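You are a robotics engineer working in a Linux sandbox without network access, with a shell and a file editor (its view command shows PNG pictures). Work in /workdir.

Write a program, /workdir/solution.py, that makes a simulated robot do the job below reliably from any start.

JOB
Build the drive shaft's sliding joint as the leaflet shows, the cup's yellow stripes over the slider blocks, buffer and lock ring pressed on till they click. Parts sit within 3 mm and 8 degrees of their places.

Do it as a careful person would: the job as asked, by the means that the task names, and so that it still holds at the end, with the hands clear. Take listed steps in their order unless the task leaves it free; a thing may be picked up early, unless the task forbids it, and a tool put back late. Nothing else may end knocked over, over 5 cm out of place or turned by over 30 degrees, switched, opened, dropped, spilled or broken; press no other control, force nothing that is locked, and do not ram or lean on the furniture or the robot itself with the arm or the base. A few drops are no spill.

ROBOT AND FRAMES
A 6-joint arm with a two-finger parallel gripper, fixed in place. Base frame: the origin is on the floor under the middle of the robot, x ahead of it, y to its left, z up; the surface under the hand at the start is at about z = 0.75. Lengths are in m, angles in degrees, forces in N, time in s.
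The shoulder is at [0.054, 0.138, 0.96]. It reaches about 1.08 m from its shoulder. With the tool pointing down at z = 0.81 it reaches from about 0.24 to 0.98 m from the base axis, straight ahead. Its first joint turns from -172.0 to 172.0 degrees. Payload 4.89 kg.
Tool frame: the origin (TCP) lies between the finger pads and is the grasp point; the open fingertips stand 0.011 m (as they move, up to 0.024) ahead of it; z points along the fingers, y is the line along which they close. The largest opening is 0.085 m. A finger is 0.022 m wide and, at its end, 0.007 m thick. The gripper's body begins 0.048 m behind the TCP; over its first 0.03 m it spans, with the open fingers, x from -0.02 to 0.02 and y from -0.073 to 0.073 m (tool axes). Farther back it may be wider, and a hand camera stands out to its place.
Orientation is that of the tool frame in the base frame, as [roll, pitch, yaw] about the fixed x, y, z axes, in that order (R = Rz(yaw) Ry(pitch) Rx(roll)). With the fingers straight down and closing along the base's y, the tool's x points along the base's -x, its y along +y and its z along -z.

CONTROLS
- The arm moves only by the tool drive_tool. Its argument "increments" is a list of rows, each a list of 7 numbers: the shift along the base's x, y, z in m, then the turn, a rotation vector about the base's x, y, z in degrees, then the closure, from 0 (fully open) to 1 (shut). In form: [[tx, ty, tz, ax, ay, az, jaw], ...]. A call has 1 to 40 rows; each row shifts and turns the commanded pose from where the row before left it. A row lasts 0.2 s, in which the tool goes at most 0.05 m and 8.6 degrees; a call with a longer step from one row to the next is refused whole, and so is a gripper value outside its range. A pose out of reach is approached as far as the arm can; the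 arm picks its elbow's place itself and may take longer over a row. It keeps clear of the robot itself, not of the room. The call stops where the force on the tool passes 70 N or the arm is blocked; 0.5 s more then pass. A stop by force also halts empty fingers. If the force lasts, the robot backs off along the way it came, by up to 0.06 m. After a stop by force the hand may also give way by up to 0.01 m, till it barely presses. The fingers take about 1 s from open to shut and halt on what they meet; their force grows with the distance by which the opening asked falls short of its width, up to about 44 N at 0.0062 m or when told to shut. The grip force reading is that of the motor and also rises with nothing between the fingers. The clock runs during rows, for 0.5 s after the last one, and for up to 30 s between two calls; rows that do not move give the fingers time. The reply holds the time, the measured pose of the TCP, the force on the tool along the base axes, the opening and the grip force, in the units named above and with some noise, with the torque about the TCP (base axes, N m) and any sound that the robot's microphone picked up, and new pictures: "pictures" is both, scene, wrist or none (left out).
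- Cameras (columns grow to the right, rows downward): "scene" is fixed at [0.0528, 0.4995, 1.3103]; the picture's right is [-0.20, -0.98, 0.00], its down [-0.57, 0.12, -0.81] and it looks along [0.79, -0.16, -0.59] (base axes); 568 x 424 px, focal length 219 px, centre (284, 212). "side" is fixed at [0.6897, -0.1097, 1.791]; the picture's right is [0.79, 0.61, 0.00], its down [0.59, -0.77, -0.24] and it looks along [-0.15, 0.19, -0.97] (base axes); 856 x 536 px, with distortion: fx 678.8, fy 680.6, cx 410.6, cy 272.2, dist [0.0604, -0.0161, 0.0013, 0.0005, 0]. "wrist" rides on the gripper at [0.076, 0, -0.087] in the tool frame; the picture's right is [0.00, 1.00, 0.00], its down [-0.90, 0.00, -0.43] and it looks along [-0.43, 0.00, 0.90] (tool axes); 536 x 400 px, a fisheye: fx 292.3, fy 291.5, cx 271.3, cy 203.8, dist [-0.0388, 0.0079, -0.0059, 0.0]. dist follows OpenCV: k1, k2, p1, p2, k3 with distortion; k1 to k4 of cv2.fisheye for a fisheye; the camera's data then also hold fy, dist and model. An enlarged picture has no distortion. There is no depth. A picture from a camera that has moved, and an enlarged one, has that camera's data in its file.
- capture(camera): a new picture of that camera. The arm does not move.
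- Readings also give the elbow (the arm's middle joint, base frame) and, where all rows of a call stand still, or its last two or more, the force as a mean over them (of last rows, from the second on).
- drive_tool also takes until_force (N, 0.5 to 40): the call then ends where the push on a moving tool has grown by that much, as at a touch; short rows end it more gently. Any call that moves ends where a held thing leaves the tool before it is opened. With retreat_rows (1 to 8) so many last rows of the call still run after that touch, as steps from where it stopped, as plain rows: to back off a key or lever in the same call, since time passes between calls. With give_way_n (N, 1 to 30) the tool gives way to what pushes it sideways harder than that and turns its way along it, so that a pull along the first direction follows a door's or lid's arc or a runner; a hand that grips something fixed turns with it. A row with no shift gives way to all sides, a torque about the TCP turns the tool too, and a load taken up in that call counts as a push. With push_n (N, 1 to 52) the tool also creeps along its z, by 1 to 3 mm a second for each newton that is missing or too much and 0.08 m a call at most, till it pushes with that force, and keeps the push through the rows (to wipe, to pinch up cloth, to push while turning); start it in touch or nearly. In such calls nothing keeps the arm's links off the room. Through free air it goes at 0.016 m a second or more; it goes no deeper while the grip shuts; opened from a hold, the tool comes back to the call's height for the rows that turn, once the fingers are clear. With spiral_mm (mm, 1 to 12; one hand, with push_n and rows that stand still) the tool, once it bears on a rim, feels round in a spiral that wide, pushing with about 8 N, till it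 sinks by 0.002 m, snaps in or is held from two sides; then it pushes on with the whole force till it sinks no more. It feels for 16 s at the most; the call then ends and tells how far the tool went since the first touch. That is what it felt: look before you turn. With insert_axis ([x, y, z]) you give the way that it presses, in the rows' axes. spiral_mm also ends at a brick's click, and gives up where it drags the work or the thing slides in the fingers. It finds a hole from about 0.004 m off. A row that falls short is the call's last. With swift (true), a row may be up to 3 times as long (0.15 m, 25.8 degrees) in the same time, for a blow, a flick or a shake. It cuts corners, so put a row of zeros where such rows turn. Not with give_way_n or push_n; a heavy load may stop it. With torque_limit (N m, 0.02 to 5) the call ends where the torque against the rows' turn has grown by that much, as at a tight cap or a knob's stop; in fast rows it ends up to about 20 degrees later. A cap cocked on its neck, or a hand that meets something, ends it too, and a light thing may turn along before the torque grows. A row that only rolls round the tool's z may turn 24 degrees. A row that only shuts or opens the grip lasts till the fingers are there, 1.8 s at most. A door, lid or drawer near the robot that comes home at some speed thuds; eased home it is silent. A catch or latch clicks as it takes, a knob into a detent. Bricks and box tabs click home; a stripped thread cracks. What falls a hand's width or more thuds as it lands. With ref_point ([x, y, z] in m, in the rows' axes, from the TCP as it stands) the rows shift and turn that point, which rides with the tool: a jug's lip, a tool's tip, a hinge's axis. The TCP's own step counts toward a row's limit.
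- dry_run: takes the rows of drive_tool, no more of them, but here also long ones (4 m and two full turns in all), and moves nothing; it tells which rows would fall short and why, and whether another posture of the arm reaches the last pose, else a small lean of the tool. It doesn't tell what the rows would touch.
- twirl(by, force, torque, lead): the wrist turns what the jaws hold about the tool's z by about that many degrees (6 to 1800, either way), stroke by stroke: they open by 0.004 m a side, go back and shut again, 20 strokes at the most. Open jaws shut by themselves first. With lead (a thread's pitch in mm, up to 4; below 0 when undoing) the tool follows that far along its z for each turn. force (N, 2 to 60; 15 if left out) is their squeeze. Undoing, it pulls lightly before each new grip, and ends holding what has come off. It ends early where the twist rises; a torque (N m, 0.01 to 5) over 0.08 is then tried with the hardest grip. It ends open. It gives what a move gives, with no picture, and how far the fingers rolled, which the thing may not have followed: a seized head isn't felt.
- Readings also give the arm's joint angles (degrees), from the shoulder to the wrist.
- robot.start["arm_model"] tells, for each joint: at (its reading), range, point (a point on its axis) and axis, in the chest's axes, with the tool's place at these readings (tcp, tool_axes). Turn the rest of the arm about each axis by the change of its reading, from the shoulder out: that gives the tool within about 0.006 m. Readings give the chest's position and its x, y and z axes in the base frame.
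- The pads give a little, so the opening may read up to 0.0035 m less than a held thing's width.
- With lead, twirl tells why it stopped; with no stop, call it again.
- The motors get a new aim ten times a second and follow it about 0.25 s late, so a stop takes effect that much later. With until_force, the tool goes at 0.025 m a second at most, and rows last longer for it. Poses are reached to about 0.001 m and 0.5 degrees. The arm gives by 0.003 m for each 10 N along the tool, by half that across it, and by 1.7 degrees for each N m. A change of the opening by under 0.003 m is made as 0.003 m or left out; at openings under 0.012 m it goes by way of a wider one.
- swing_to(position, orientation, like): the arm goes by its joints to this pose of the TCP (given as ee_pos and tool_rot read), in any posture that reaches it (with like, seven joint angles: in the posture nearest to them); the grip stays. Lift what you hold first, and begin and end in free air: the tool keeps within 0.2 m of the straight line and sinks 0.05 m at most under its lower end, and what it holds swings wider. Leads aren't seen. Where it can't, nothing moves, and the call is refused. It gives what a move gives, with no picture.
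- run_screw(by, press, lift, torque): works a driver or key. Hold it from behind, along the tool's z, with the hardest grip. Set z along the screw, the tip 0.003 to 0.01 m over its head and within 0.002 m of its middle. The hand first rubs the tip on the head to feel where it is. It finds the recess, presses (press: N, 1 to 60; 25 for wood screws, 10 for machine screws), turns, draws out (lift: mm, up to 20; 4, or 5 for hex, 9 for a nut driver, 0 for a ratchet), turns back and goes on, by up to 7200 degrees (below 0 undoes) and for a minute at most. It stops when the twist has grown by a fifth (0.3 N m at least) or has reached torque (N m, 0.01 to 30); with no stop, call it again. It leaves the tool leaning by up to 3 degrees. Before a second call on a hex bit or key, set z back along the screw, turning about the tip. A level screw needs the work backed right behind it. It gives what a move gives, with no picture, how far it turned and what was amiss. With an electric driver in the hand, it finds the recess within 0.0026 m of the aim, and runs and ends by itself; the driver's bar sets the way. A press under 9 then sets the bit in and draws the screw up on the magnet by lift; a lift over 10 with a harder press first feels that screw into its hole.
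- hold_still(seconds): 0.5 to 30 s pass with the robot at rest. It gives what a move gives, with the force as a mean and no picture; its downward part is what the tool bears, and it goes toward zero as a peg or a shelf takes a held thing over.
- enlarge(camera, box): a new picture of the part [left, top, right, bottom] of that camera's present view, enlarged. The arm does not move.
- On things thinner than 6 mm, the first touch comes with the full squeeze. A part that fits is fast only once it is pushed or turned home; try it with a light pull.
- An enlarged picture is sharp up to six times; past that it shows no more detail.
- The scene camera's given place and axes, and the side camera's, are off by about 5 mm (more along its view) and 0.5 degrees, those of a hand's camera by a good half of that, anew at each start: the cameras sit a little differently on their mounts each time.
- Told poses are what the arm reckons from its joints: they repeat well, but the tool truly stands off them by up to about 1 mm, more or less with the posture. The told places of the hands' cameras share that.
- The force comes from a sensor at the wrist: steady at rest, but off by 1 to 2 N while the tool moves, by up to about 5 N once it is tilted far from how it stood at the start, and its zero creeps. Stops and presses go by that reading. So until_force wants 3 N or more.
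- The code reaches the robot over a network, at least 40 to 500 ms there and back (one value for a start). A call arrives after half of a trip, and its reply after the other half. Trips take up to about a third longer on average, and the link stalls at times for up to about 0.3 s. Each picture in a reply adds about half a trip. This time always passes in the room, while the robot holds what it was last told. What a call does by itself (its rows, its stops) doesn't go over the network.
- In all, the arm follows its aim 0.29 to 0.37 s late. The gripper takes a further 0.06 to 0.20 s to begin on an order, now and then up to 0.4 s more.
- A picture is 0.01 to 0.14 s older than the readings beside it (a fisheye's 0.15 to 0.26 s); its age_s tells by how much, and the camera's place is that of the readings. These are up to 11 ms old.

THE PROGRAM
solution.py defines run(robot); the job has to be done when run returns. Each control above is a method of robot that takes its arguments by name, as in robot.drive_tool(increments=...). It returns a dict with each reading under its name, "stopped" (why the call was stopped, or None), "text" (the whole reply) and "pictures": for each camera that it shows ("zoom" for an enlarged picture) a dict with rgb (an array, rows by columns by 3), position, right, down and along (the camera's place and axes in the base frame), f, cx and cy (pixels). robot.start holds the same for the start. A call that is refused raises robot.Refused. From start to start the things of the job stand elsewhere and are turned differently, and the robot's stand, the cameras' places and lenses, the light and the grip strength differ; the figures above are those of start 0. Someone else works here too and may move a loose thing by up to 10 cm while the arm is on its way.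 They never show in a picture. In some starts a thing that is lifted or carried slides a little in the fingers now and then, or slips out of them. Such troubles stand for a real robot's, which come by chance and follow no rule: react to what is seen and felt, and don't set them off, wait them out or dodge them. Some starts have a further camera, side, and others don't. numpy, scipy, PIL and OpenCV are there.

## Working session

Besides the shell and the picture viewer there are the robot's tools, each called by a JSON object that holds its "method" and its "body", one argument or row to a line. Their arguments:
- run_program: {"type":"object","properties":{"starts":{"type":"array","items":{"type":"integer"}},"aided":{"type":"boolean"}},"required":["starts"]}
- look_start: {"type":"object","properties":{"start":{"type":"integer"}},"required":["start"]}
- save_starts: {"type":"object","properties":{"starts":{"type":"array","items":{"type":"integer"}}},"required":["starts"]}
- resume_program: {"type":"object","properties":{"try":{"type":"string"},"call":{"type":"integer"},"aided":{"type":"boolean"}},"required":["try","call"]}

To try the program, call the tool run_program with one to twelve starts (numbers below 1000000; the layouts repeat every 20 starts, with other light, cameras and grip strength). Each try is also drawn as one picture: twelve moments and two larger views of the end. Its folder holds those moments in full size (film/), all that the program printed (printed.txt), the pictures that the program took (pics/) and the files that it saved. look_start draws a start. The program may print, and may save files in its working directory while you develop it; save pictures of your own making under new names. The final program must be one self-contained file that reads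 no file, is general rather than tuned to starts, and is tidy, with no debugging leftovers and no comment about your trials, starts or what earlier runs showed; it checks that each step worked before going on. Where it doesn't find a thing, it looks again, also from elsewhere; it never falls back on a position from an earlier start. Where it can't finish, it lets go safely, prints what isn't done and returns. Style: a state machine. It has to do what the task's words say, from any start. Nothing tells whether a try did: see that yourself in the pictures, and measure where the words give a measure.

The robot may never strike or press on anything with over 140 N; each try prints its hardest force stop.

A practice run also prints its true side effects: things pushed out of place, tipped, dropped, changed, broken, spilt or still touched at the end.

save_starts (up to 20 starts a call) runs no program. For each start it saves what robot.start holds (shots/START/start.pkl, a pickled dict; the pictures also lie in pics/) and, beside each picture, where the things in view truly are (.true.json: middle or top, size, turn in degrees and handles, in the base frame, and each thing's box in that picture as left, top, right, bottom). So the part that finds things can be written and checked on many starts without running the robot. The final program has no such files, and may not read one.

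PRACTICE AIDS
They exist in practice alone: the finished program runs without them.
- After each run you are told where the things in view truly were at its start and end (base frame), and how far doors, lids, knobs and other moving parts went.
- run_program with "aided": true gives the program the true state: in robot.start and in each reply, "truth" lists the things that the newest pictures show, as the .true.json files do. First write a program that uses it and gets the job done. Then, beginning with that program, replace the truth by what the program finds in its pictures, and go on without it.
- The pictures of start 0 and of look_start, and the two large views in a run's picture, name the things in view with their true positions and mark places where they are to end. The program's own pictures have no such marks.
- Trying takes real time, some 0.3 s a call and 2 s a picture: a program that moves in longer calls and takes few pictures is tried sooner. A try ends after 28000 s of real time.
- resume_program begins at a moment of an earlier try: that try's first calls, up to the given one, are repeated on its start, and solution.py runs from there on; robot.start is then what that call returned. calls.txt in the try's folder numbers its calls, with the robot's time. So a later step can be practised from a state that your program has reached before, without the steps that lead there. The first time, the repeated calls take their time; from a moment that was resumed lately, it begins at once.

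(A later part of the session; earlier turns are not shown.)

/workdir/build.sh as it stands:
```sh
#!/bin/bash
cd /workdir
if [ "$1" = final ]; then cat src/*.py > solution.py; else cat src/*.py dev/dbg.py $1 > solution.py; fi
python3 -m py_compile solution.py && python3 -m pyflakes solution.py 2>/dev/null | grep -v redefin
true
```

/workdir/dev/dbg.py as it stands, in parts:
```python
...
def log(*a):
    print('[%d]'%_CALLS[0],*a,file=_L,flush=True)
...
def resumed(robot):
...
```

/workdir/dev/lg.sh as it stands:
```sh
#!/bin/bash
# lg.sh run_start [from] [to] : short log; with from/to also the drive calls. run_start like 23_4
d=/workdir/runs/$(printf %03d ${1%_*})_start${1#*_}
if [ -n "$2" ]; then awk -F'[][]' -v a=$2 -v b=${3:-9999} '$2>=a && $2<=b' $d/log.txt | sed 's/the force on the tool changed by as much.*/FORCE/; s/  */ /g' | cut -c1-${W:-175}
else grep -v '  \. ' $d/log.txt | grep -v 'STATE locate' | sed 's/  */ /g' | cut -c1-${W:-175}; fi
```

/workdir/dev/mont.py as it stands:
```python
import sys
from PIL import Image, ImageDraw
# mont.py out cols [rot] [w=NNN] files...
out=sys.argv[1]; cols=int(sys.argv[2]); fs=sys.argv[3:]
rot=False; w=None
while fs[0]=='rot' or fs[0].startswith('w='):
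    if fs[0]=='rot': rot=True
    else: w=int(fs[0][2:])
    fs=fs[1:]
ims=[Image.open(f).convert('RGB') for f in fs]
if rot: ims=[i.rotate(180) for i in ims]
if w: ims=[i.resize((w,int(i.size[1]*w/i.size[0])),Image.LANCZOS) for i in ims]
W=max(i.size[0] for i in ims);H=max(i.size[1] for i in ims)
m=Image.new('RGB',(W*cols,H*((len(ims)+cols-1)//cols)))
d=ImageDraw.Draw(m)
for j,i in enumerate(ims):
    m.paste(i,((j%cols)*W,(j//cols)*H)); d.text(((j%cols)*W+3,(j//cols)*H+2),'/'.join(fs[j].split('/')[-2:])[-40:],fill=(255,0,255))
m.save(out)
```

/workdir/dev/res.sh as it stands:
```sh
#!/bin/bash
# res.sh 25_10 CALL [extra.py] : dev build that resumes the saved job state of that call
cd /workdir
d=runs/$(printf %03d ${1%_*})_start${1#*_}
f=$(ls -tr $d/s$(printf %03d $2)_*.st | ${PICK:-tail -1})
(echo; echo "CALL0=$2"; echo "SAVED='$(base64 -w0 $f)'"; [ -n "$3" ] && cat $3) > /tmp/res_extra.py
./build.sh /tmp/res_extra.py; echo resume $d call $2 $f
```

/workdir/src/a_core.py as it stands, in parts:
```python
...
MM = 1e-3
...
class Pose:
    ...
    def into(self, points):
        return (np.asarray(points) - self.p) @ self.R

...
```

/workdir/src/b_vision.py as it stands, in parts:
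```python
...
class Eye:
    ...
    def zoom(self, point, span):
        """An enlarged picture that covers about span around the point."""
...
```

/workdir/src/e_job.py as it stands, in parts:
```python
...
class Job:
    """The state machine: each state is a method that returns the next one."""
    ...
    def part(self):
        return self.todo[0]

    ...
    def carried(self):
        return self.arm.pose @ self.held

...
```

```bash
cd /workdir && W=190 dev/lg.sh 35_28 160 204; W=190 dev/lg.sh 35_28 247 279 | grep -v ' fit '
```

```text
[160] . follow<travel<find_on_shaft<check [-41.2 1.1 205.8] [-180.0, 20.1, -179.7] F [-0. -0.9 0.5] w85.1 g0 
[161] fit o058_pin_find q 0.79 p [679.4 132.4 870.7] moved [-0.5 2. 0.2] rot [0.1 0. 0.2] err [-0.6, 0.4, -0.3] yaw 90 tilt 80
[161] TRUTH [('boot', [0, 0, 80], 141.0, 0), ('pin', [0, 2, 121], 90.0, 80)]
[161] STATE locate left slider block t326 cpu24
[161] STATE ready_pin left slider block t326 cpu24
[162] . follow<travel<find_on_shaft<ready_pin [-41.2 1.1 205.8] [-180.0, 20.1, -179.7] F [-0.2 -0.9 0.7] w85.1 g0 
[163] fit o059_pin_find q 0.78 p [679.5 132.4 870.7] moved [-0.4 8. 0.2] rot [0.2 0. 0.1] err [-0.5, 0.4, -0.3] yaw 90 tilt 80
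[163] STATE approach left slider block t328 cpu24
[164] . follow<travel<hover<approach [-125.7 -9.6 86.3] [180.0, -0.2, -160.4] F [ 0.6 -0.6 0.4] w27.2 g0 
[165] fit o060_block_exam q 0.92 p [559.3 121.8 758.1] moved [ 0.4 0.1 -0.1] rot [ 0. -0. 20.5] err [0.3, -0.2, 0.1] yaw -160 tilt 0
[165] STATE pick left slider block t333 cpu24
[166] . follow<move<place<pick [-125.9 -9.6 66.2] [179.9, 0.3, -159.6] F [ 0.2 -0.8 0.2] w27.2 g0 
[167] . shift<place<pick [-124.3 -9.7 66.1] [179.9, 0.3, -159.6] F [ 0.2 -1.3 0.7] w27.2 g0 
[168] . shift<place<pick [-125.4 -10. 66.2] [179.9, 0.3, -159.6] F [ 0.2 -0.8 0.7] w27.2 g0 
[169] . feel<pick [-125.4 -9.9 43.9] [179.9, 0.3, -159.6] F [ 0.2 -0.8 0.2] w27.2 g0 
[170] fit o061_block_conf q 0.76 p [559.2 121.9 758.1] moved [-0.1 0.1 0. ] rot [-0. 0. 0.1] err [0.2, -0.1, 0.1] yaw -160 tilt 0
[171] . feel<pick [-125.2 -9.9 25.9] [179.9, 0.3, -159.6] F [ 0.1 -0.8 0.2] w27.2 g0 
[172] fit o062_block_conf q 0.81 p [559. 121.9 758.2] moved [-0.3 0.1 0.1] rot [ 0. 0. -0.4] err [0.0, -0.1, 0.2] yaw -160 tilt 0
[173] . grip<pick [-125.2 -9.9 25.9] [179.9, 0.3, -159.6] F [ 0.1 -0.8 0.7] w16.8 g39 
[174] fit o063_block_meas q 0.82 p [559.1 122. 758.1] moved [0.1 0.2 0. ] rot [-0. 0. 0.] err [0.1, -0.0, -0.9] yaw -160 tilt 0
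[174] STATE hang_block left slider block t345 cpu25
[175] . follow<travel<hang_block [ -0.8 5.5 173.5] [179.9, 0.1, 90.4] F [ 0.1 -0.6 0.9] w16.8 g40 
[176] fit o064_block_meas q 0.86 p [679.3 131.1 905.7] moved [-0. 0.1 0. ] rot [ 0. 0. -0.] err [0.3, 0.1, -0.3] yaw 90 tilt 0
[177] . feel<touch_down<hang_block [ -0.8 5.7 166. ] [179.9, 0.1, 90.4] F [ 0.4 -0.8 0.3] w16.8 g40 !! stopped in row 11: FORCE
[178] . rest<touch_down<hang_block [ -0.8 5.7 166. ] [179.9, 0.1, 90.4] F [ 0.4 -0.8 0.3] w16.8 g40 
[179] . shift<hang_block [ -1.1 5.6 172.2] [179.9, 0.1, 90.4] F [ 0.2 -0.7 -0.1] w16.8 g40 
[180] fit o065_block_meas q 0.82 p [679. 131.4 904.6] moved [0.2 0.1 0. ] rot [ 0. -0. -0.] err [-0.0, 0.4, -0.4] yaw 90 tilt 0
[181] . follow<move<hang_block [ -0. 31.3 141.9] [-179.9, -21.9, 90.1] F [ 0.6 -0.2 0.4] w16.8 g40 
[182] . follow<move<place<hang_block [ -0. 26.7 141.8] [-179.9, -21.9, 90.1] F [ 0.3 0. -0. ] w16.8 g40 
[183] . shift<place<hang_block [ 0.5 28.3 141.9] [-179.8, -21.9, 90.1] F [ 0.6 -0.9 0.6] w16.8 g40 
[184] . shift<place<hang_block [ 0.1 26.7 141.7] [-179.9, -21.9, 90.1] F [ 0.8 -1. -0. ] w16.8 g40 
[185] . shift<place<hang_block [ 0.5 28.2 141.6] [-179.9, -21.9, 90.1] F [ 0.6 -0.4 0.2] w16.8 g40 
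[186] . shift<hang_block [ 0.5 22.2 141.6] [-179.9, -21.9, 90.1] F [ 0.7 -0.7 0.3] w16.8 g39 
[187] . shift<hang_block [ 0.5 22.5 139.7] [-179.9, -21.9, 90.1] F [ 0.9 -0.1 0.9] w16.8 g39 
[188] . shift<bear<hang_block [ 0.6 22.4 139.5] [-179.9, -21.9, 90.1] F [1. 0. 3.1] w16.8 g40 
[189] . hang_block [ 0.3 27. 137.6] [-179.9, 0.1, 90.0] F [-0.5 -2.9 4.8] w16.8 g39 
[190] . shift<hang_block [ 1.2 27. 137.6] [-179.7, -0.1, 90.0] F [-3.4 -0.9 2. ] w16.8 g40 
[191] . shift<bear<hang_block [ 2.1 27.8 138.5] [-179.9, -0.1, 90.1] F [-2. -1.2 0.3] w16.8 g40 
[192] . shift<bear<hang_block [ 3.7 27.3 138.3] [-179.9, -0.1, 90.1] F [-0.5 0.5 -0.1] w16.8 g40 
[193] . shift<bear<hang_block [ 3.7 27.3 138.3] [-179.9, -0.1, 90.1] F [-0.6 0.8 -0.2] w16.8 g40 
[194] . shift<bear<hang_block [ 4.2 27.4 138.4] [-179.7, -0.1, 90.0] F [-4.2 1.7 -0.2] w16.8 g39 
[195] . shift<hang_block [ 3.9 21.9 137.8] [-179.7, -0.3, 90.0] F [-3.8 7. 0.9] w16.8 g40 
[196] . shift<unload<let_go<hang_block [ 3.7 22. 137.8] [-179.9, -0.1, 90.1] F [-0.6 0.8 0.1] w16.8 g39 
[197] . grip<let_go<hang_block [ 3.7 22. 137.8] [-179.9, -0.1, 90.1] F [ 0.2 0. -0. ] w24.8 g0 
[198] . shift<back_off<let_go<hang_block [ 3.5 22.1 168.6] [-179.9, -0.1, 90.1] F [-0.2 -0.5 -0.4] w24.8 g0 
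[198] TRUTH [('boot', [0, 1, 81], 141.0, 2), ('pin', [0, -6, 121], 88.0, 79), ('block', [-5, 16, 95], 104.0, 56)]
[198] STATE close_up left slider block t392 cpu25
[199] . follow<travel<pinch_pin<close_up [ 0.3 -1.2 169.3] [179.9, -0.1, 180.0] F [ 0. -0.2 0.3] w85.1 g0 
[200] . follow<move<place<pinch_pin [ 0.3 -1.4 135. ] [179.9, -0.1, 180.0] F [ 0.5 -0.9 0.4] w85.1 g0 
[201] . grip<pinch_pin<close_up [ 0.4 -1.4 135.1] [179.9, -0.1, 180.0] F [ 0.3 -1. 0.5] w42.9 g0 
[202] . grip<pinch_pin<close_up [ 0.3 -1.4 135.1] [179.9, -0.1, 180.0] F [ 0.3 -1. 0.5] w55.7 g0 
[203] . shift<pinch_pin<close_up [ 0.3 -0.9 169.8] [179.9, -0.1, 180.0] F [-0.1 -0.5 -0.2] w55.7 g0 
[203] STATE check left slider block t405 cpu25
[204] . follow<travel<find_on_shaft<check [-40.9 -0.3 205.6] [180.0, 20.1, -179.9] F [ 0.4 -1.4 0.1] w85.1 g0 
[247] STATE approach left slider block t495 cpu35
[248] . follow<travel<hover<approach [ 29.7 36.3 127.9] [-179.4, 33.8, 107.4] F [-10.3 -5.7 58.4] w30.7 g1 !! stops so far: 1, the hardest at 84 N | stopped in row 19: the force on the tool 
[248] TROUBLE Setback the arm was stopped: stopped in row 19: the force on the tool passed its limit at 84 N (the readings are from after the stop); the commanded pose is now the measured on
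[248] STATE recover left slider block t502 cpu35
[249] . rest<recover [ 29.3 35. 128.9] [-179.6, 33.7, 107.3] F [ 0.4 -0.7 -0.1] w30.4 g0 !! stops so far: 1, the hardest at 84 N
[250] . grip<recover [ 30.1 35. 129. ] [-179.7, 33.7, 107.3] F [ 3. -0.6 -0.6] w38.4 g0 !! stops so far: 1, the hardest at 84 N
[251] . shift<back_off<recover [ 29.4 35.5 178.9] [-179.6, 33.7, 107.3] F [-0.6 -0.9 -0.2] w38.4 g0 !! stops so far: 1, the hardest at 84 N
[251] STATE locate left slider block t507 cpu35
[251] STATE approach left slider block t507 cpu35
[252] . follow<travel<hover<approach [ 27.2 31.7 118.2] [-179.3, 33.8, 107.7] F [ -6.9 -15.6 65.4] w29.6 g10 !! stops so far: 1, the hardest at 84 N
[254] . follow<travel<hover<approach [ 36.5 18.4 108.4] [-178.5, 32.6, -162.4] F [28.6 -1.8 64.8] w28.5 g1 !! stops so far: 2, the hardest at 183 N | stopped in row 20: the force on the tool
[254] TROUBLE Setback the arm was stopped: stopped in row 20: the force on the tool passed its limit at 183 N (the readings are from after the stop); the commanded pose is now the measured o
[254] STATE recover left slider block t516 cpu36
[255] . rest<recover [ 37.3 18.6 108.5] [-179.0, 32.7, -162.7] F [-0.3 -4.1 2.6] w31.2 g0 !! stops so far: 2, the hardest at 183 N
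[256] . grip<recover [ 37. 18.7 108.4] [-179.1, 32.9, -163.1] F [ 0.1 -1.8 -0.3] w39.2 g0 !! stops so far: 2, the hardest at 183 N
[257] . shift<back_off<recover [ 37.1 18.7 158.4] [-179.1, 32.9, -163.1] F [ 0.2 -1.7 -0.6] w39.2 g0 !! stops so far: 2, the hardest at 183 N
[257] STATE locate left slider block t521 cpu36
[257] STATE approach left slider block t521 cpu36
[258] . follow<travel<hover<approach [ 34.1 15.9 108.1] [-179.0, 32.4, -162.9] F [20.8 -6.5 41.6] w29.6 g6 !! stops so far: 2, the hardest at 183 N
[259] TROUBLE Setback the left slider block is not where it was
[259] STATE recover left slider block t524 cpu37
[260] . rest<recover [ 33.9 16.1 108. ] [-179.1, 32.2, -162.8] F [21.5 -6.4 43.3] w29.6 g4 !! stops so far: 2, the hardest at 183 N
[261] . grip<recover [ 34.1 16.1 108.7] [-178.9, 31.8, -162.4] F [ 0.2 -2.1 0.3] w37.1 g0 !! stops so far: 2, the hardest at 183 N
[262] . shift<back_off<recover [ 26.5 19. 136.8] [179.5, 32.5, -164.5] F [ 0.6 -2.5 -0.8] w37.1 g0 !! stops so far: 2, the hardest at 183 N
[262] STATE look_at_shaft left slider block t532 cpu37
[263] . follow<travel<find_on_shaft<look_at_shaft [-48.9 3. 184.1] [178.9, 20.0, 178.9] F [ 0.3 -1.7 -0.3] w85.1 g0 !! stops so far: 2, the hardest at 183 N
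[264] STATE locate left slider block t535 cpu38
[265] . follow<travel<overlook<locate [ 7.2 20. 333.5] [-179.9, -0.2, -180.0] F [-0.8 -0.7 0.7] w85.1 g0 !! stops so far: 2, the hardest at 183 N
[267] . follow<travel<search<locate [ -4.8 43. 230.4] [180.0, 0.2, -164.7] F [ 0.8 -0.8 0.1] w85.1 g0 !! stops so far: 2, the hardest at 183 N
[268] STATE approach left slider block t542 cpu39
[269] . follow<travel<hover<approach [ 21.7 32.9 117.9] [-178.9, 34.7, 107.6] F [-7.8 -6. 61. ] w27.5 g2 !! stops so far: 3, the hardest at 183 N | stopped in row 20: the force on the tool p
[269] TROUBLE Setback the arm was stopped: stopped in row 20: the force on the tool passed its limit at 72 N (the readings are from after the stop); the commanded pose is now the measured on
[269] STATE recover left slider block t549 cpu39
[270] . rest<recover [ 22.6 33.1 117.9] [-179.0, 34.3, 107.7] F [ 5.5 2.1 -3.7] w30.1 g0 !! stops so far: 3, the hardest at 183 N
[271] . grip<recover [ 25.8 34. 117.5] [-178.9, 34.4, 108.1] F [ 9.5 1. -1.8] w37.1 g0 !! stops so far: 3, the hardest at 183 N
[272] . shift<back_off<recover [ 21. 32. 169.7] [-179.3, 33.8, 107.4] F [ 0.1 -0.8 -0.3] w38.4 g0 !! stops so far: 3, the hardest at 183 N
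[272] STATE locate left slider block t554 cpu39
[272] STATE approach left slider block t554 cpu39
[273] . follow<travel<hover<approach [ 21.1 32.5 118.1] [-179.1, 32.8, 107.8] F [-9.1 -4.6 63.1] w29.6 g11 !! stops so far: 3, the hardest at 183 N
[275] . follow<travel<hover<approach [ 23.1 13.8 128.5] [-180.0, 17.6, -161.5] F [-10.1 -2.1 11.4] w27.5 g2 !! stops so far: 4, the hardest at 183 N | stopped in row 20: the force on the too
[275] TROUBLE Setback the arm was stopped: stopped in row 20: the force on the tool passed its limit at 104 N (the readings are from after the stop); the commanded pose is now the measured o
[275] STATE recover left slider block t563 cpu40
[276] . rest<recover [ 23.2 13.8 128.7] [180.0, 17.6, -161.4] F [-8.8 -2.4 8. ] w26.9 g1 !! stops so far: 4, the hardest at 183 N
[277] . grip<recover [ 22.4 14.6 130.1] [179.9, 17.6, -161.4] F [-1.2 0.7 -0.1] w35.2 g0 !! stops so far: 4, the hardest at 183 N
[278] . shift<back_off<recover [ 25.4 13.8 176.1] [179.8, 18.1, -161.5] F [-0.2 -1.4 -0.8] w35.5 g0 !! stops so far: 4, the hardest at 183 N
[278] STATE locate left slider block t570 cpu40
[278] STATE approach left slider block t570 cpu40
[279] . follow<travel<hover<approach [ 31.5 10.7 126.4] [-178.3, 20.8, -160.7] F [ -0.3 -11.8 66. ] w27.2 g2 !! stops so far: 5, the hardest at 183 N | stopped in row 11: the force on the to
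[279] TROUBLE Setback the arm was stopped: stopped in row 11: the force on the tool passed its limit at 74 N (the readings are from after the stop); the commanded pose is now the measured on
[279] STATE give_up left slider block t573 cpu40
```

```bash
cd /workdir; cat dev/hooks.py; python3 dev/hooks.py 34 | tail -50
```

```text
import re,glob,sys,numpy as np
def nums(s): return np.array([float(x) for x in re.findall(r'-?\d+\.?\d*',s)])
for d in sorted(sum([glob.glob('/workdir/runs/%03d_start*'%int(a)) for a in sys.argv[1:]],[])):
    L=open(d+'/log.txt').read().split('\n'); pin=None; n=0
    for i,l in enumerate(L):
        m=re.search(r"\('pin', \[(.*?)\]",l)
        if m and 'TRUTH' in l: pin=nums(m.group(1))[1]
        if re.search(r'  \. hang_block',l):
            n+=1
            if n>3: continue
            def P(k):
                a=re.findall(r'\[(.*?)\]',L[k]); return nums(a[1]),nums(a[3])
            k=i-1
            while 'shift<hang_block' in L[k-1]: k-=1
            (p0,f0),(p1,f1),(p2,f2),(p3,f3)=P(k),P(i-1),P(i),P(i+1)
            e=next(j for j in range(i,len(L)) if 'TRUTH' in L[j]); 
            q=re.search(r"\('pin', \[(.*?)\]",L[e]); after=nums(q.group(1))[1] if q else np.nan
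            last=max(j for j in range(i,e) if 'shift<hang_block' in L[j]); p4,f4=P(last)
            side=np.sign(p0[1]); bl=[nums(x)[1] for x in re.findall(r"\('block', \[(.*?)\]",L[e])]
            print('%-12s %s x%4.1f z%5.1f | down dz%4.1f dF %4.1f %4.1f %4.1f | up x%4.1f z%5.1f F %4.1f %4.1f %4.1f | side x%4.1f Fx%4.1f | end Fx%4.1f Fy%4.1f | pin %+d push %d %s %s'%(d[-11:].strip('/'),'LR'[int(side<0)],p0[0],p0[2],p1[2]-p0[2],*((f1-f0)*[1,side,1]),p2[0],p2[2],*(f2*[1,side,1]),p3[0],f3[0],f4[0],f4[1]*side,pin*side,side*(pin-after),[int(abs(b)) for b in bl if b*side>0],'MISS' if any('missed' in x for x in L[i:e]) else ''))
034_start0   L x 0.5 z141.8 | down dz-2.1 dF -0.7  0.5  5.5 | up x 0.9 z137.6 F -1.6 -0.7  6.9 | side x 1.1 Fx-6.8 | end Fx-5.1 Fy 0.8 | pin +2 push 1 [16] 
034_start0   R x 0.1 z142.6 | down dz-2.5 dF -0.3  0.2  2.8 | up x 0.9 z138.0 F -2.1  0.9  4.5 | side x 1.3 Fx-5.7 | end Fx-5.0 Fy 3.8 | pin -1 push 1 [17] 
034_start1   L x 0.5 z141.8 | down dz-2.3 dF -0.6  0.4  5.2 | up x 0.7 z137.3 F -1.3 -1.0  6.3 | side x 1.2 Fx-4.9 | end Fx-4.7 Fy 1.5 | pin +3 push 1 [16] 
034_start1   R x 0.4 z142.0 | down dz-2.0 dF -0.3  0.7  4.3 | up x 0.4 z137.8 F -1.4  0.1  5.7 | side x 0.9 Fx-4.7 | end Fx-3.9 Fy 1.6 | pin +0 push 2 [16] 
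034_start11  L x 0.0 z142.0 | down dz-2.0 dF -0.5  0.7  5.7 | up x 0.2 z137.8 F  0.2 -0.9  4.9 | side x 1.1 Fx-3.6 | end Fx-3.4 Fy 3.6 | pin +1 push 1 [16] 
034_start11  R x-0.2 z141.6 | down dz-2.3 dF  0.0  0.8  2.8 | up x 0.0 z136.9 F  0.1 -0.6  3.0 | side x 1.5 Fx-1.2 | end Fx-2.8 Fy 4.0 | pin +0 push 1 [16] 
034_start14  L x 0.4 z141.9 | down dz-2.2 dF -0.6  0.4  5.1 | up x-0.1 z137.5 F  0.6 -1.4  4.6 | side x 1.4 Fx-2.1 | end Fx-3.8 Fy 4.1 | pin +3 push 1 [16] 
034_start14  R x 0.4 z141.5 | down dz-2.4 dF  0.0  0.4  4.4 | up x 0.8 z136.9 F -0.0  0.2  5.7 | side x 1.5 Fx-4.5 | end Fx-4.6 Fy 2.8 | pin +0 push 1 [16] 
034_start15  L x-0.0 z142.1 | down dz-2.2 dF -1.3  1.2  5.3 | up x-0.2 z137.8 F  0.7 -1.4  5.8 | side x 1.5 Fx-3.7 | end Fx-3.5 Fy 1.8 | pin +3 push 1 [17] 
034_start15  R x 0.1 z141.6 | down dz-2.0 dF -0.1  0.4  5.3 | up x 0.7 z137.4 F -0.5 -0.6  4.6 | side x 1.1 Fx-4.0 | end Fx-3.9 Fy 3.3 | pin -1 push 2 [15] 
034_start16  L x 0.0 z141.1 | down dz-1.6 dF -0.3  0.1  4.1 | up x 0.6 z137.2 F -0.6 -0.6  5.8 | side x 1.1 Fx-4.3 | end Fx-3.6 Fy 4.2 | pin +3 push 1 [16] 
034_start16  R x-0.0 z141.6 | down dz-1.8 dF -0.4  1.1  4.6 | up x-0.0 z137.5 F  0.3 -0.3  6.0 | side x 0.7 Fx-4.5 | end Fx-3.6 Fy 1.5 | pin -1 push 2 [16] 
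034_start17  L x-0.3 z141.8 | down dz-2.1 dF -0.7  0.5  4.6 | up x-0.3 z137.2 F -0.5  0.5  5.8 | side x 0.9 Fx-1.8 | end Fx-3.0 Fy 2.1 | pin +2 push 2 [16] 
034_start17  R x 0.3 z142.3 | down dz-2.2 dF -0.3  1.0  3.6 | up x 0.6 z137.6 F -0.3  0.1  5.0 | side x 1.2 Fx-5.6 | end Fx-4.3 Fy 1.7 | pin +0 push 2 [16] 
034_start3   L x-0.2 z143.1 | down dz-3.4 dF -0.2  0.2  3.0 | up x-0.3 z137.4 F -0.1 -0.5  3.0 | side x 1.5 Fx-2.1 | end Fx-2.5 Fy 4.3 | pin +3 push 0 [16] 
034_start3   R x 0.6 z141.8 | down dz-2.1 dF -0.6  0.7  4.9 | up x 1.2 z137.2 F -1.8 -0.3  5.5 | side x 1.7 Fx-6.2 | end Fx-4.9 Fy 1.6 | pin +0 push 1 [16] 
034_start4   L x 0.4 z141.5 | down dz-2.2 dF -0.9 -0.1  5.4 | up x 0.4 z137.4 F  0.9 -0.1  5.0 | side x 0.8 Fx-5.0 | end Fx-3.8 Fy 2.6 | pin +2 push 1 [16] 
034_start4   R x 0.1 z141.5 | down dz-1.9 dF -0.7  0.6  3.9 | up x 0.6 z137.4 F -1.6 -0.0  5.9 | side x 1.2 Fx-5.5 | end Fx-4.4 Fy 1.7 | pin -1 push 1 [16] 
034_start5   L x-0.2 z140.9 | down dz-1.7 dF -0.2  0.4  5.2 | up x 0.0 z137.4 F  1.6 -2.0  6.2 | side x 0.9 Fx-4.1 | end Fx-3.8 Fy 2.3 | pin +2 push 2 [16] 
034_start5   R x-0.2 z142.2 | down dz-2.0 dF  0.1  0.7  4.3 | up x 0.1 z138.0 F  0.2 -0.7  5.2 | side x 1.3 Fx-2.2 | end Fx-1.9 Fy 1.7 | pin +0 push 1 [16] 
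034_start7   L x-0.6 z142.0 | down dz-2.4 dF -0.6  0.1  2.8 | up x-0.4 z137.5 F  0.4 -0.9  2.7 | side x 1.5 Fx-1.1 | end Fx-1.1 Fy 0.1 | pin +1 push 2 [33] MISS
034_start7   L x 0.4 z141.6 | down dz-2.1 dF -0.6  0.8  4.1 | up x-0.1 z135.4 F  0.7 -0.5 -0.9 | side x 2.2 Fx 0.3 | end Fx 0.3 Fy-0.2 | pin -1 push 2 [34] MISS
034_start7   L x-0.5 z141.6 | down dz-3.9 dF  0.0 -0.6  0.3 | up x-0.3 z135.3 F  0.3 -0.8 -0.8 | side x 1.9 Fx-0.2 | end Fx-0.2 Fy-0.2 | pin -3 push 2 [32] MISS
034_start9   L x 0.3 z140.5 | down dz-0.3 dF -1.7  1.8 10.0 | up x-0.0 z134.0 F  0.3 -0.2  0.4 | side x 2.4 Fx-0.1 | end Fx-0.1 Fy-0.2 | pin +2 push 5 [33] MISS
034_start9   L x-0.2 z141.7 | down dz-4.5 dF  0.0 -0.5  0.2 | up x-0.0 z135.7 F  0.6  0.1 -0.1 | side x 1.9 Fx 0.5 | end Fx 0.5 Fy 0.4 | pin -3 push 0 [34] MISS
034_start9   L x-0.0 z142.0 | down dz-4.5 dF -0.2  0.0  0.7 | up x-0.0 z135.0 F  0.0 -0.5  0.6 | side x 2.2 Fx-0.3 | end Fx 0.0 Fy 0.1 | pin -3 push 0 [34] MISS
```

```bash
cd /workdir && cat > dev/exam.py <<'EOF'
import re,glob,sys,collections,numpy as np
good=collections.defaultdict(list); bad=collections.defaultdict(list)
for d in sorted(sum([glob.glob('/workdir/runs/%03d_start*'%int(a)) for a in sys.argv[1:]],[])):
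    G=collections.defaultdict(list)
    for l in open(d+'/log.txt'):
        m=re.match(r'\[(\d+)\] +fit o\d+_(\w+)_exam q ([\d.]+).*err \[(.*?)\]',l)
        if m: G[m[1],m[2]].append((float(m[3]),np.linalg.norm([float(x) for x in m[4].split(',')][:2])))
    for (c,n),v in G.items():
        q,e=max(v)
        (good if e<8 else bad)[n,len(v)>4].append((q,d[-11:].strip('/').replace('start','')+':'+c))
for k in sorted(set(good)|set(bad)):
    print(k,'good',len(good[k]),sorted(good[k])[:4],'| bad',len(bad[k]),sorted(bad[k])[::-1][:4])
EOF
python3 dev/exam.py 33 34 35
```

```text
('band', False) good 63 [(0.66, '033_13:64'), (0.71, '034_14:64'), (0.73, '034_14:294'), (0.73, '034_17:309')] | bad 0 []
('bearing', False) good 62 [(0.92, '034_14:66'), (0.93, '033_14:66'), (0.93, '034_11:66'), (0.93, '034_16:336')] | bad 0 []
('block', False) good 185 [(0.8, '033_16:124'), (0.81, '034_16:175'), (0.83, '033_13:196'), (0.83, '034_16:119')] | bad 0 []
('block', True) good 1 [(0.94, '035_9:245')] | bad 10 [(0.61, '035_28:274'), (0.61, '035_28:236'), (0.58, '035_28:253'), (0.57, '035_28:268')]
('boot', False) good 77 [(0.5, '034_4:72'), (0.57, '035_6:89'), (0.58, '033_13:70'), (0.58, '034_14:72')] | bad 9 [(0.47, '033_11:222'), (0.46, '033_11:242'), (0.46, '033_11:229'), (0.44, '033_11:244')]
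('boot', True) good 13 [(0.32, '033_14:153'), (0.34, '033_14:117'), (0.49, '033_14:133'), (0.5, '033_14:115')] | bad 16 [(0.53, '033_11:246'), (0.53, '033_11:233'), (0.51, '033_11:220'), (0.38, '033_11:188')]
('buffer', False) good 66 [(0.84, '033_2:191'), (0.88, '034_14:60'), (0.89, '033_14:60'), (0.89, '034_5:190')] | bad 0 []
('buffer', True) good 9 [(0.9, '033_9:285'), (0.9, '033_9:302'), (0.91, '033_9:242'), (0.91, '033_9:261')] | bad 0 []
('cup', False) good 64 [(0.67, '033_8:256'), (0.7, '034_3:239'), (0.73, '033_14:62'), (0.74, '034_14:62')] | bad 1 [(0.0, '035_7:271')]
('pin', False) good 70 [(0.53, '034_9:111'), (0.55, '034_17:112'), (0.55, '034_9:113'), (0.62, '033_17:109')] | bad 0 []
('pin', True) good 2 [(0.63, '035_28:127'), (0.74, '035_28:125')] | bad 0 []
('ring', False) good 53 [(0.81, '034_14:70'), (0.81, '034_4:70'), (0.84, '034_1:331'), (0.85, '033_14:70')] | bad 25 [(0.21, '035_28:68'), (0.21, '034_14:68'), (0.21, '033_8:68'), (0.2, '034_16:68')]
```

```bash
cd /workdir
cat > /tmp/x1.py <<'EOF'
_bear=Job.bear
def _look(j,tag):
    c=j.carried(); v=j.eye.zoom(c.p,40*MM); _N[0]+=1
    fn='z%03d_%s'%(_N[0],tag); cv2.imwrite(fn+'.jpg',v.rgb[...,::-1],[1,90])
    _pk.dump(dict(jpg=cv2.imencode('.jpg',v.rgb,[1,95])[1],view={k:((x.p,x.R) if isinstance(x,Pose) else x) for k,x in v.__dict__.items() if k not in('rgb','tone','edge_maps')},pose=(c.p,c.R),q=0,truth=_T[0],opening=j.arm.opening,fixture=(j.fixture.p,j.fixture.R)),open(fn+'.pkl','wb'))
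    log('NOTE',fn,j.fixture.into(c.p)*1000,[(t['name'].split()[-1],np.round(j.fixture.into(t['centre'])*1000).astype(int).tolist()) for t in _T[0] if np.linalg.norm(j.fixture.into(t['centre'])[:2])<.04])
def _b(j,way,f,m):
    _look(j,'bear'); return _bear(j,way,f,m)
Job.bear=_b
_lg=Job.let_go
def _l(j,r):
    _look(j,'letgo'); _lg(j,r)
Job.let_go=_l
def run(robot):
    j,state=resumed(robot)
    try:
        for k in range(9):
            state=state()
            if j.part.name=='buffer': break
    except Setback as e: print(e)
EOF
dev/res.sh 35_28 174 /tmp/x1.py
```

```text
resume runs/035_start28 call 174 runs/035_start28/s174_hang_block.st
```

{"method": "resume_program", "body": {
  "try": "035_start28",
  "call": 174,
  "aided": true
}}

```text
start 28: the program ran to its end; ended at 475 s after 73 calls; force stops 0; side effects: none; picture: runs/036_start28/film.png
truly, at the start (base frame, m): rubber boot middle [0.51, 0.236, 0.775], turned 167.0 degrees; cross pin middle [0.631, 0.405, 0.765], turned -90.0 degrees; slider block middle [0.559, 0.122, 0.758], turned -160.0 degrees; slider block middle [0.713, 0.34, 0.758], turned -177.0 degrees; striped drive cup middle [0.762, 0.026, 0.79], turned 117.0 degrees; boot band middle [0.769, 0.233, 0.754], turned 124.0 degrees; stub bearing middle [0.58, 0.019, 0.756], turned -100.0 degrees; end buffer middle [0.67, 0.226, 0.756], turned 3.0 degrees; lock ring middle [0.735, -0.15, 0.764], turned -90.0 degrees
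truly, at the end (base frame, m): rubber boot middle [0.68, 0.13, 0.83], turned 141.0 degrees; cross pin middle [0.68, 0.13, 0.871], turned 92.0 degrees; slider block middle [0.68, 0.146, 0.87], turned 90.0 degrees; slider block middle [0.681, 0.114, 0.87], turned -90.0 degrees; striped drive cup middle [0.762, 0.026, 0.79], turned 117.0 degrees; boot band middle [0.769, 0.233, 0.754], turned 124.0 degrees; stub bearing middle [0.58, 0.019, 0.756], turned -100.0 degrees; end buffer middle [0.67, 0.226, 0.756], turned 3.0 degrees; lock ring middle [0.735, -0.15, 0.764], turned -90.0 degrees; drive shaft leaflet middle [0.951, 0.17, 0.883], turned -86.0 degrees
```

```bash
cd /workdir && W=200 dev/lg.sh 36_28 185 260 | grep -E 'NOTE|hang_block|bear' | head -50; python3 dev/mont.py /tmp/m.jpg 4 w=400 runs/036_start28/z*.jpg
```

```text
[185] . shift<hang_block [ 0.5 21.1 140.7] [-180.0, -22.0, 90.3] F [ 0.3 -0.5 0.3] w16.8 g40 
[186] . shift<hang_block [ 0.5 21.4 139.5] [179.9, -22.0, 90.3] F [ 1.1 -0. 3. ] w16.8 g39 
[187] NOTE z003_bear [ 0.5 23.7 121.7] [('boot', [0, 0, 80]), ('pin', [0, 2, 121]), ('block', [0, 24, 122])]
[188] . shift<bear<_b<hang_block [ 0.6 21.3 139.5] [179.9, -22.0, 90.3] F [0.7 0.1 5.7] w16.8 g40 
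[189] . hang_block [ 0.3 25.9 137.5] [-180.0, 0.2, 90.1] F [ 0.8 -2.3 7.1] w16.8 g40 
[190] . shift<hang_block [ 1.2 26.1 137.5] [-179.7, 0.1, 90.1] F [-3.3 -2.7 4.5] w16.8 g40 
[191] NOTE z004_bear [ 1.1 21.5 120.1] [('boot', [0, 0, 80]), ('pin', [0, 1, 121]), ('block', [1, 22, 120])]
[192] . shift<bear<_b<hang_block [ 1.2 26.2 137.5] [-179.7, 0.1, 90.1] F [-2.8 -2.2 2.6] w16.8 g39 
[193] . shift<bear<_b<hang_block [ 1.2 26.4 137.7] [-179.7, 0.0, 90.1] F [-2.6 -2.1 0.3] w16.8 g40 
[194] NOTE z005_bear [ 1.1 21.8 120.3] [('boot', [0, 0, 80]), ('pin', [0, 1, 121]), ('block', [1, 22, 120])]
[195] . shift<hang_block [ 1. 20.7 137.9] [-179.6, -0.2, 90.1] F [-4.2 3.4 -0.8] w16.8 g39 
[196] NOTE z006_letgo [ 0.8 16.2 120.5] [('boot', [0, 0, 80]), ('pin', [0, 1, 121]), ('block', [1, 16, 120])]
[198] . grip<let_go<_l<hang_block [ 1. 20.8 137.9] [-179.7, 0.0, 90.1] F [-0.4 1. -0.3] w24.8 g0 
[218] STATE hang_block right slider block t420 cpu2
[219] . follow<travel<hang_block [ -0.2 -4.7 172.9] [-179.8, -0.1, -90.1] F [ 0.1 -0.3 0.5] w16.8 g36 
[221] . feel<touch_down<hang_block [ -0.4 -4.9 166.2] [-179.8, -0.1, -90.1] F [0.9 0.2 1.4] w16.8 g36 !! stopped in row 10: FORCE
[222] . rest<touch_down<hang_block [ -0.5 -4.9 166.2] [-179.8, -0.1, -90.1] F [0.6 0.1 1.1] w16.8 g37 
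[223] . shift<hang_block [ -0.5 -4.8 172.4] [-179.8, -0.1, -90.1] F [ 0.4 -0.4 -0.3] w16.8 g36 
[225] . follow<move<hang_block [ -0.4 -29. 142.9] [179.9, -21.7, -90.1] F [-0.6 -0.9 0.5] w16.8 g36 
[226] . follow<move<place<hang_block [ 0.2 -25.3 142. ] [179.9, -21.7, -90.1] F [ 0.1 -0.7 -0.4] w16.8 g36 
[227] . shift<hang_block [ 0.1 -19.3 141.9] [179.9, -21.7, -90.1] F [-0.4 -1.6 -0. ] w16.8 g36 
[228] . shift<hang_block [ 0.3 -19.4 140. ] [179.9, -21.7, -90.1] F [-0.5 -1.1 0.5] w16.8 g36 
[229] NOTE z015_bear [ 0.3 -21.3 121.7] [('boot', [0, 0, 80]), ('pin', [0, 1, 121]), ('block', [1, 16, 120]), ('block', [0, -21, 122])]
[230] . shift<bear<_b<hang_block [ 0.3 -19.5 139.8] [179.9, -21.7, -90.1] F [-0.6 -1.8 2.6] w16.8 g35 
[231] . hang_block [ 0. -24.3 137.7] [179.9, 0.2, -90.0] F [0.9 0.5 3.3] w16.8 g36 
[232] . shift<hang_block [ 1.2 -24.8 137.7] [179.7, 0.1, -90.0] F [-2. 0.2 1.1] w16.8 g36 
[233] NOTE z016_bear [ 1.1 -19.8 120. ] [('boot', [0, 0, 80]), ('pin', [0, 2, 121]), ('block', [-1, 17, 121]), ('block', [1, -20, 120])]
[234] . shift<bear<_b<hang_block [ 1.2 -24.6 138.1] [179.7, 0.0, -90.0] F [-2.2 -0.5 -0.3] w16.8 g36 
[235] NOTE z017_bear [ 1.1 -19.6 120.4] [('boot', [0, 0, 80]), ('pin', [0, 2, 121]), ('block', [-1, 17, 121]), ('block', [1, -19, 120])]
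[236] . shift<hang_block [ 1.2 -21. 138.1] [179.7, -0.1, -90.0] F [-3.8 -3.1 0.8] w16.8 g36 
[237] NOTE z018_letgo [ 1.1 -16. 120.4] [('boot', [0, 0, 80]), ('pin', [0, 2, 121]), ('block', [-1, 18, 121]), ('block', [1, -16, 120])]
[239] . grip<let_go<_l<hang_block [ 0.9 -21. 139. ] [179.8, 0.0, -90.0] F [-0.4 -0.1 0.1] w24.8 g0 
```

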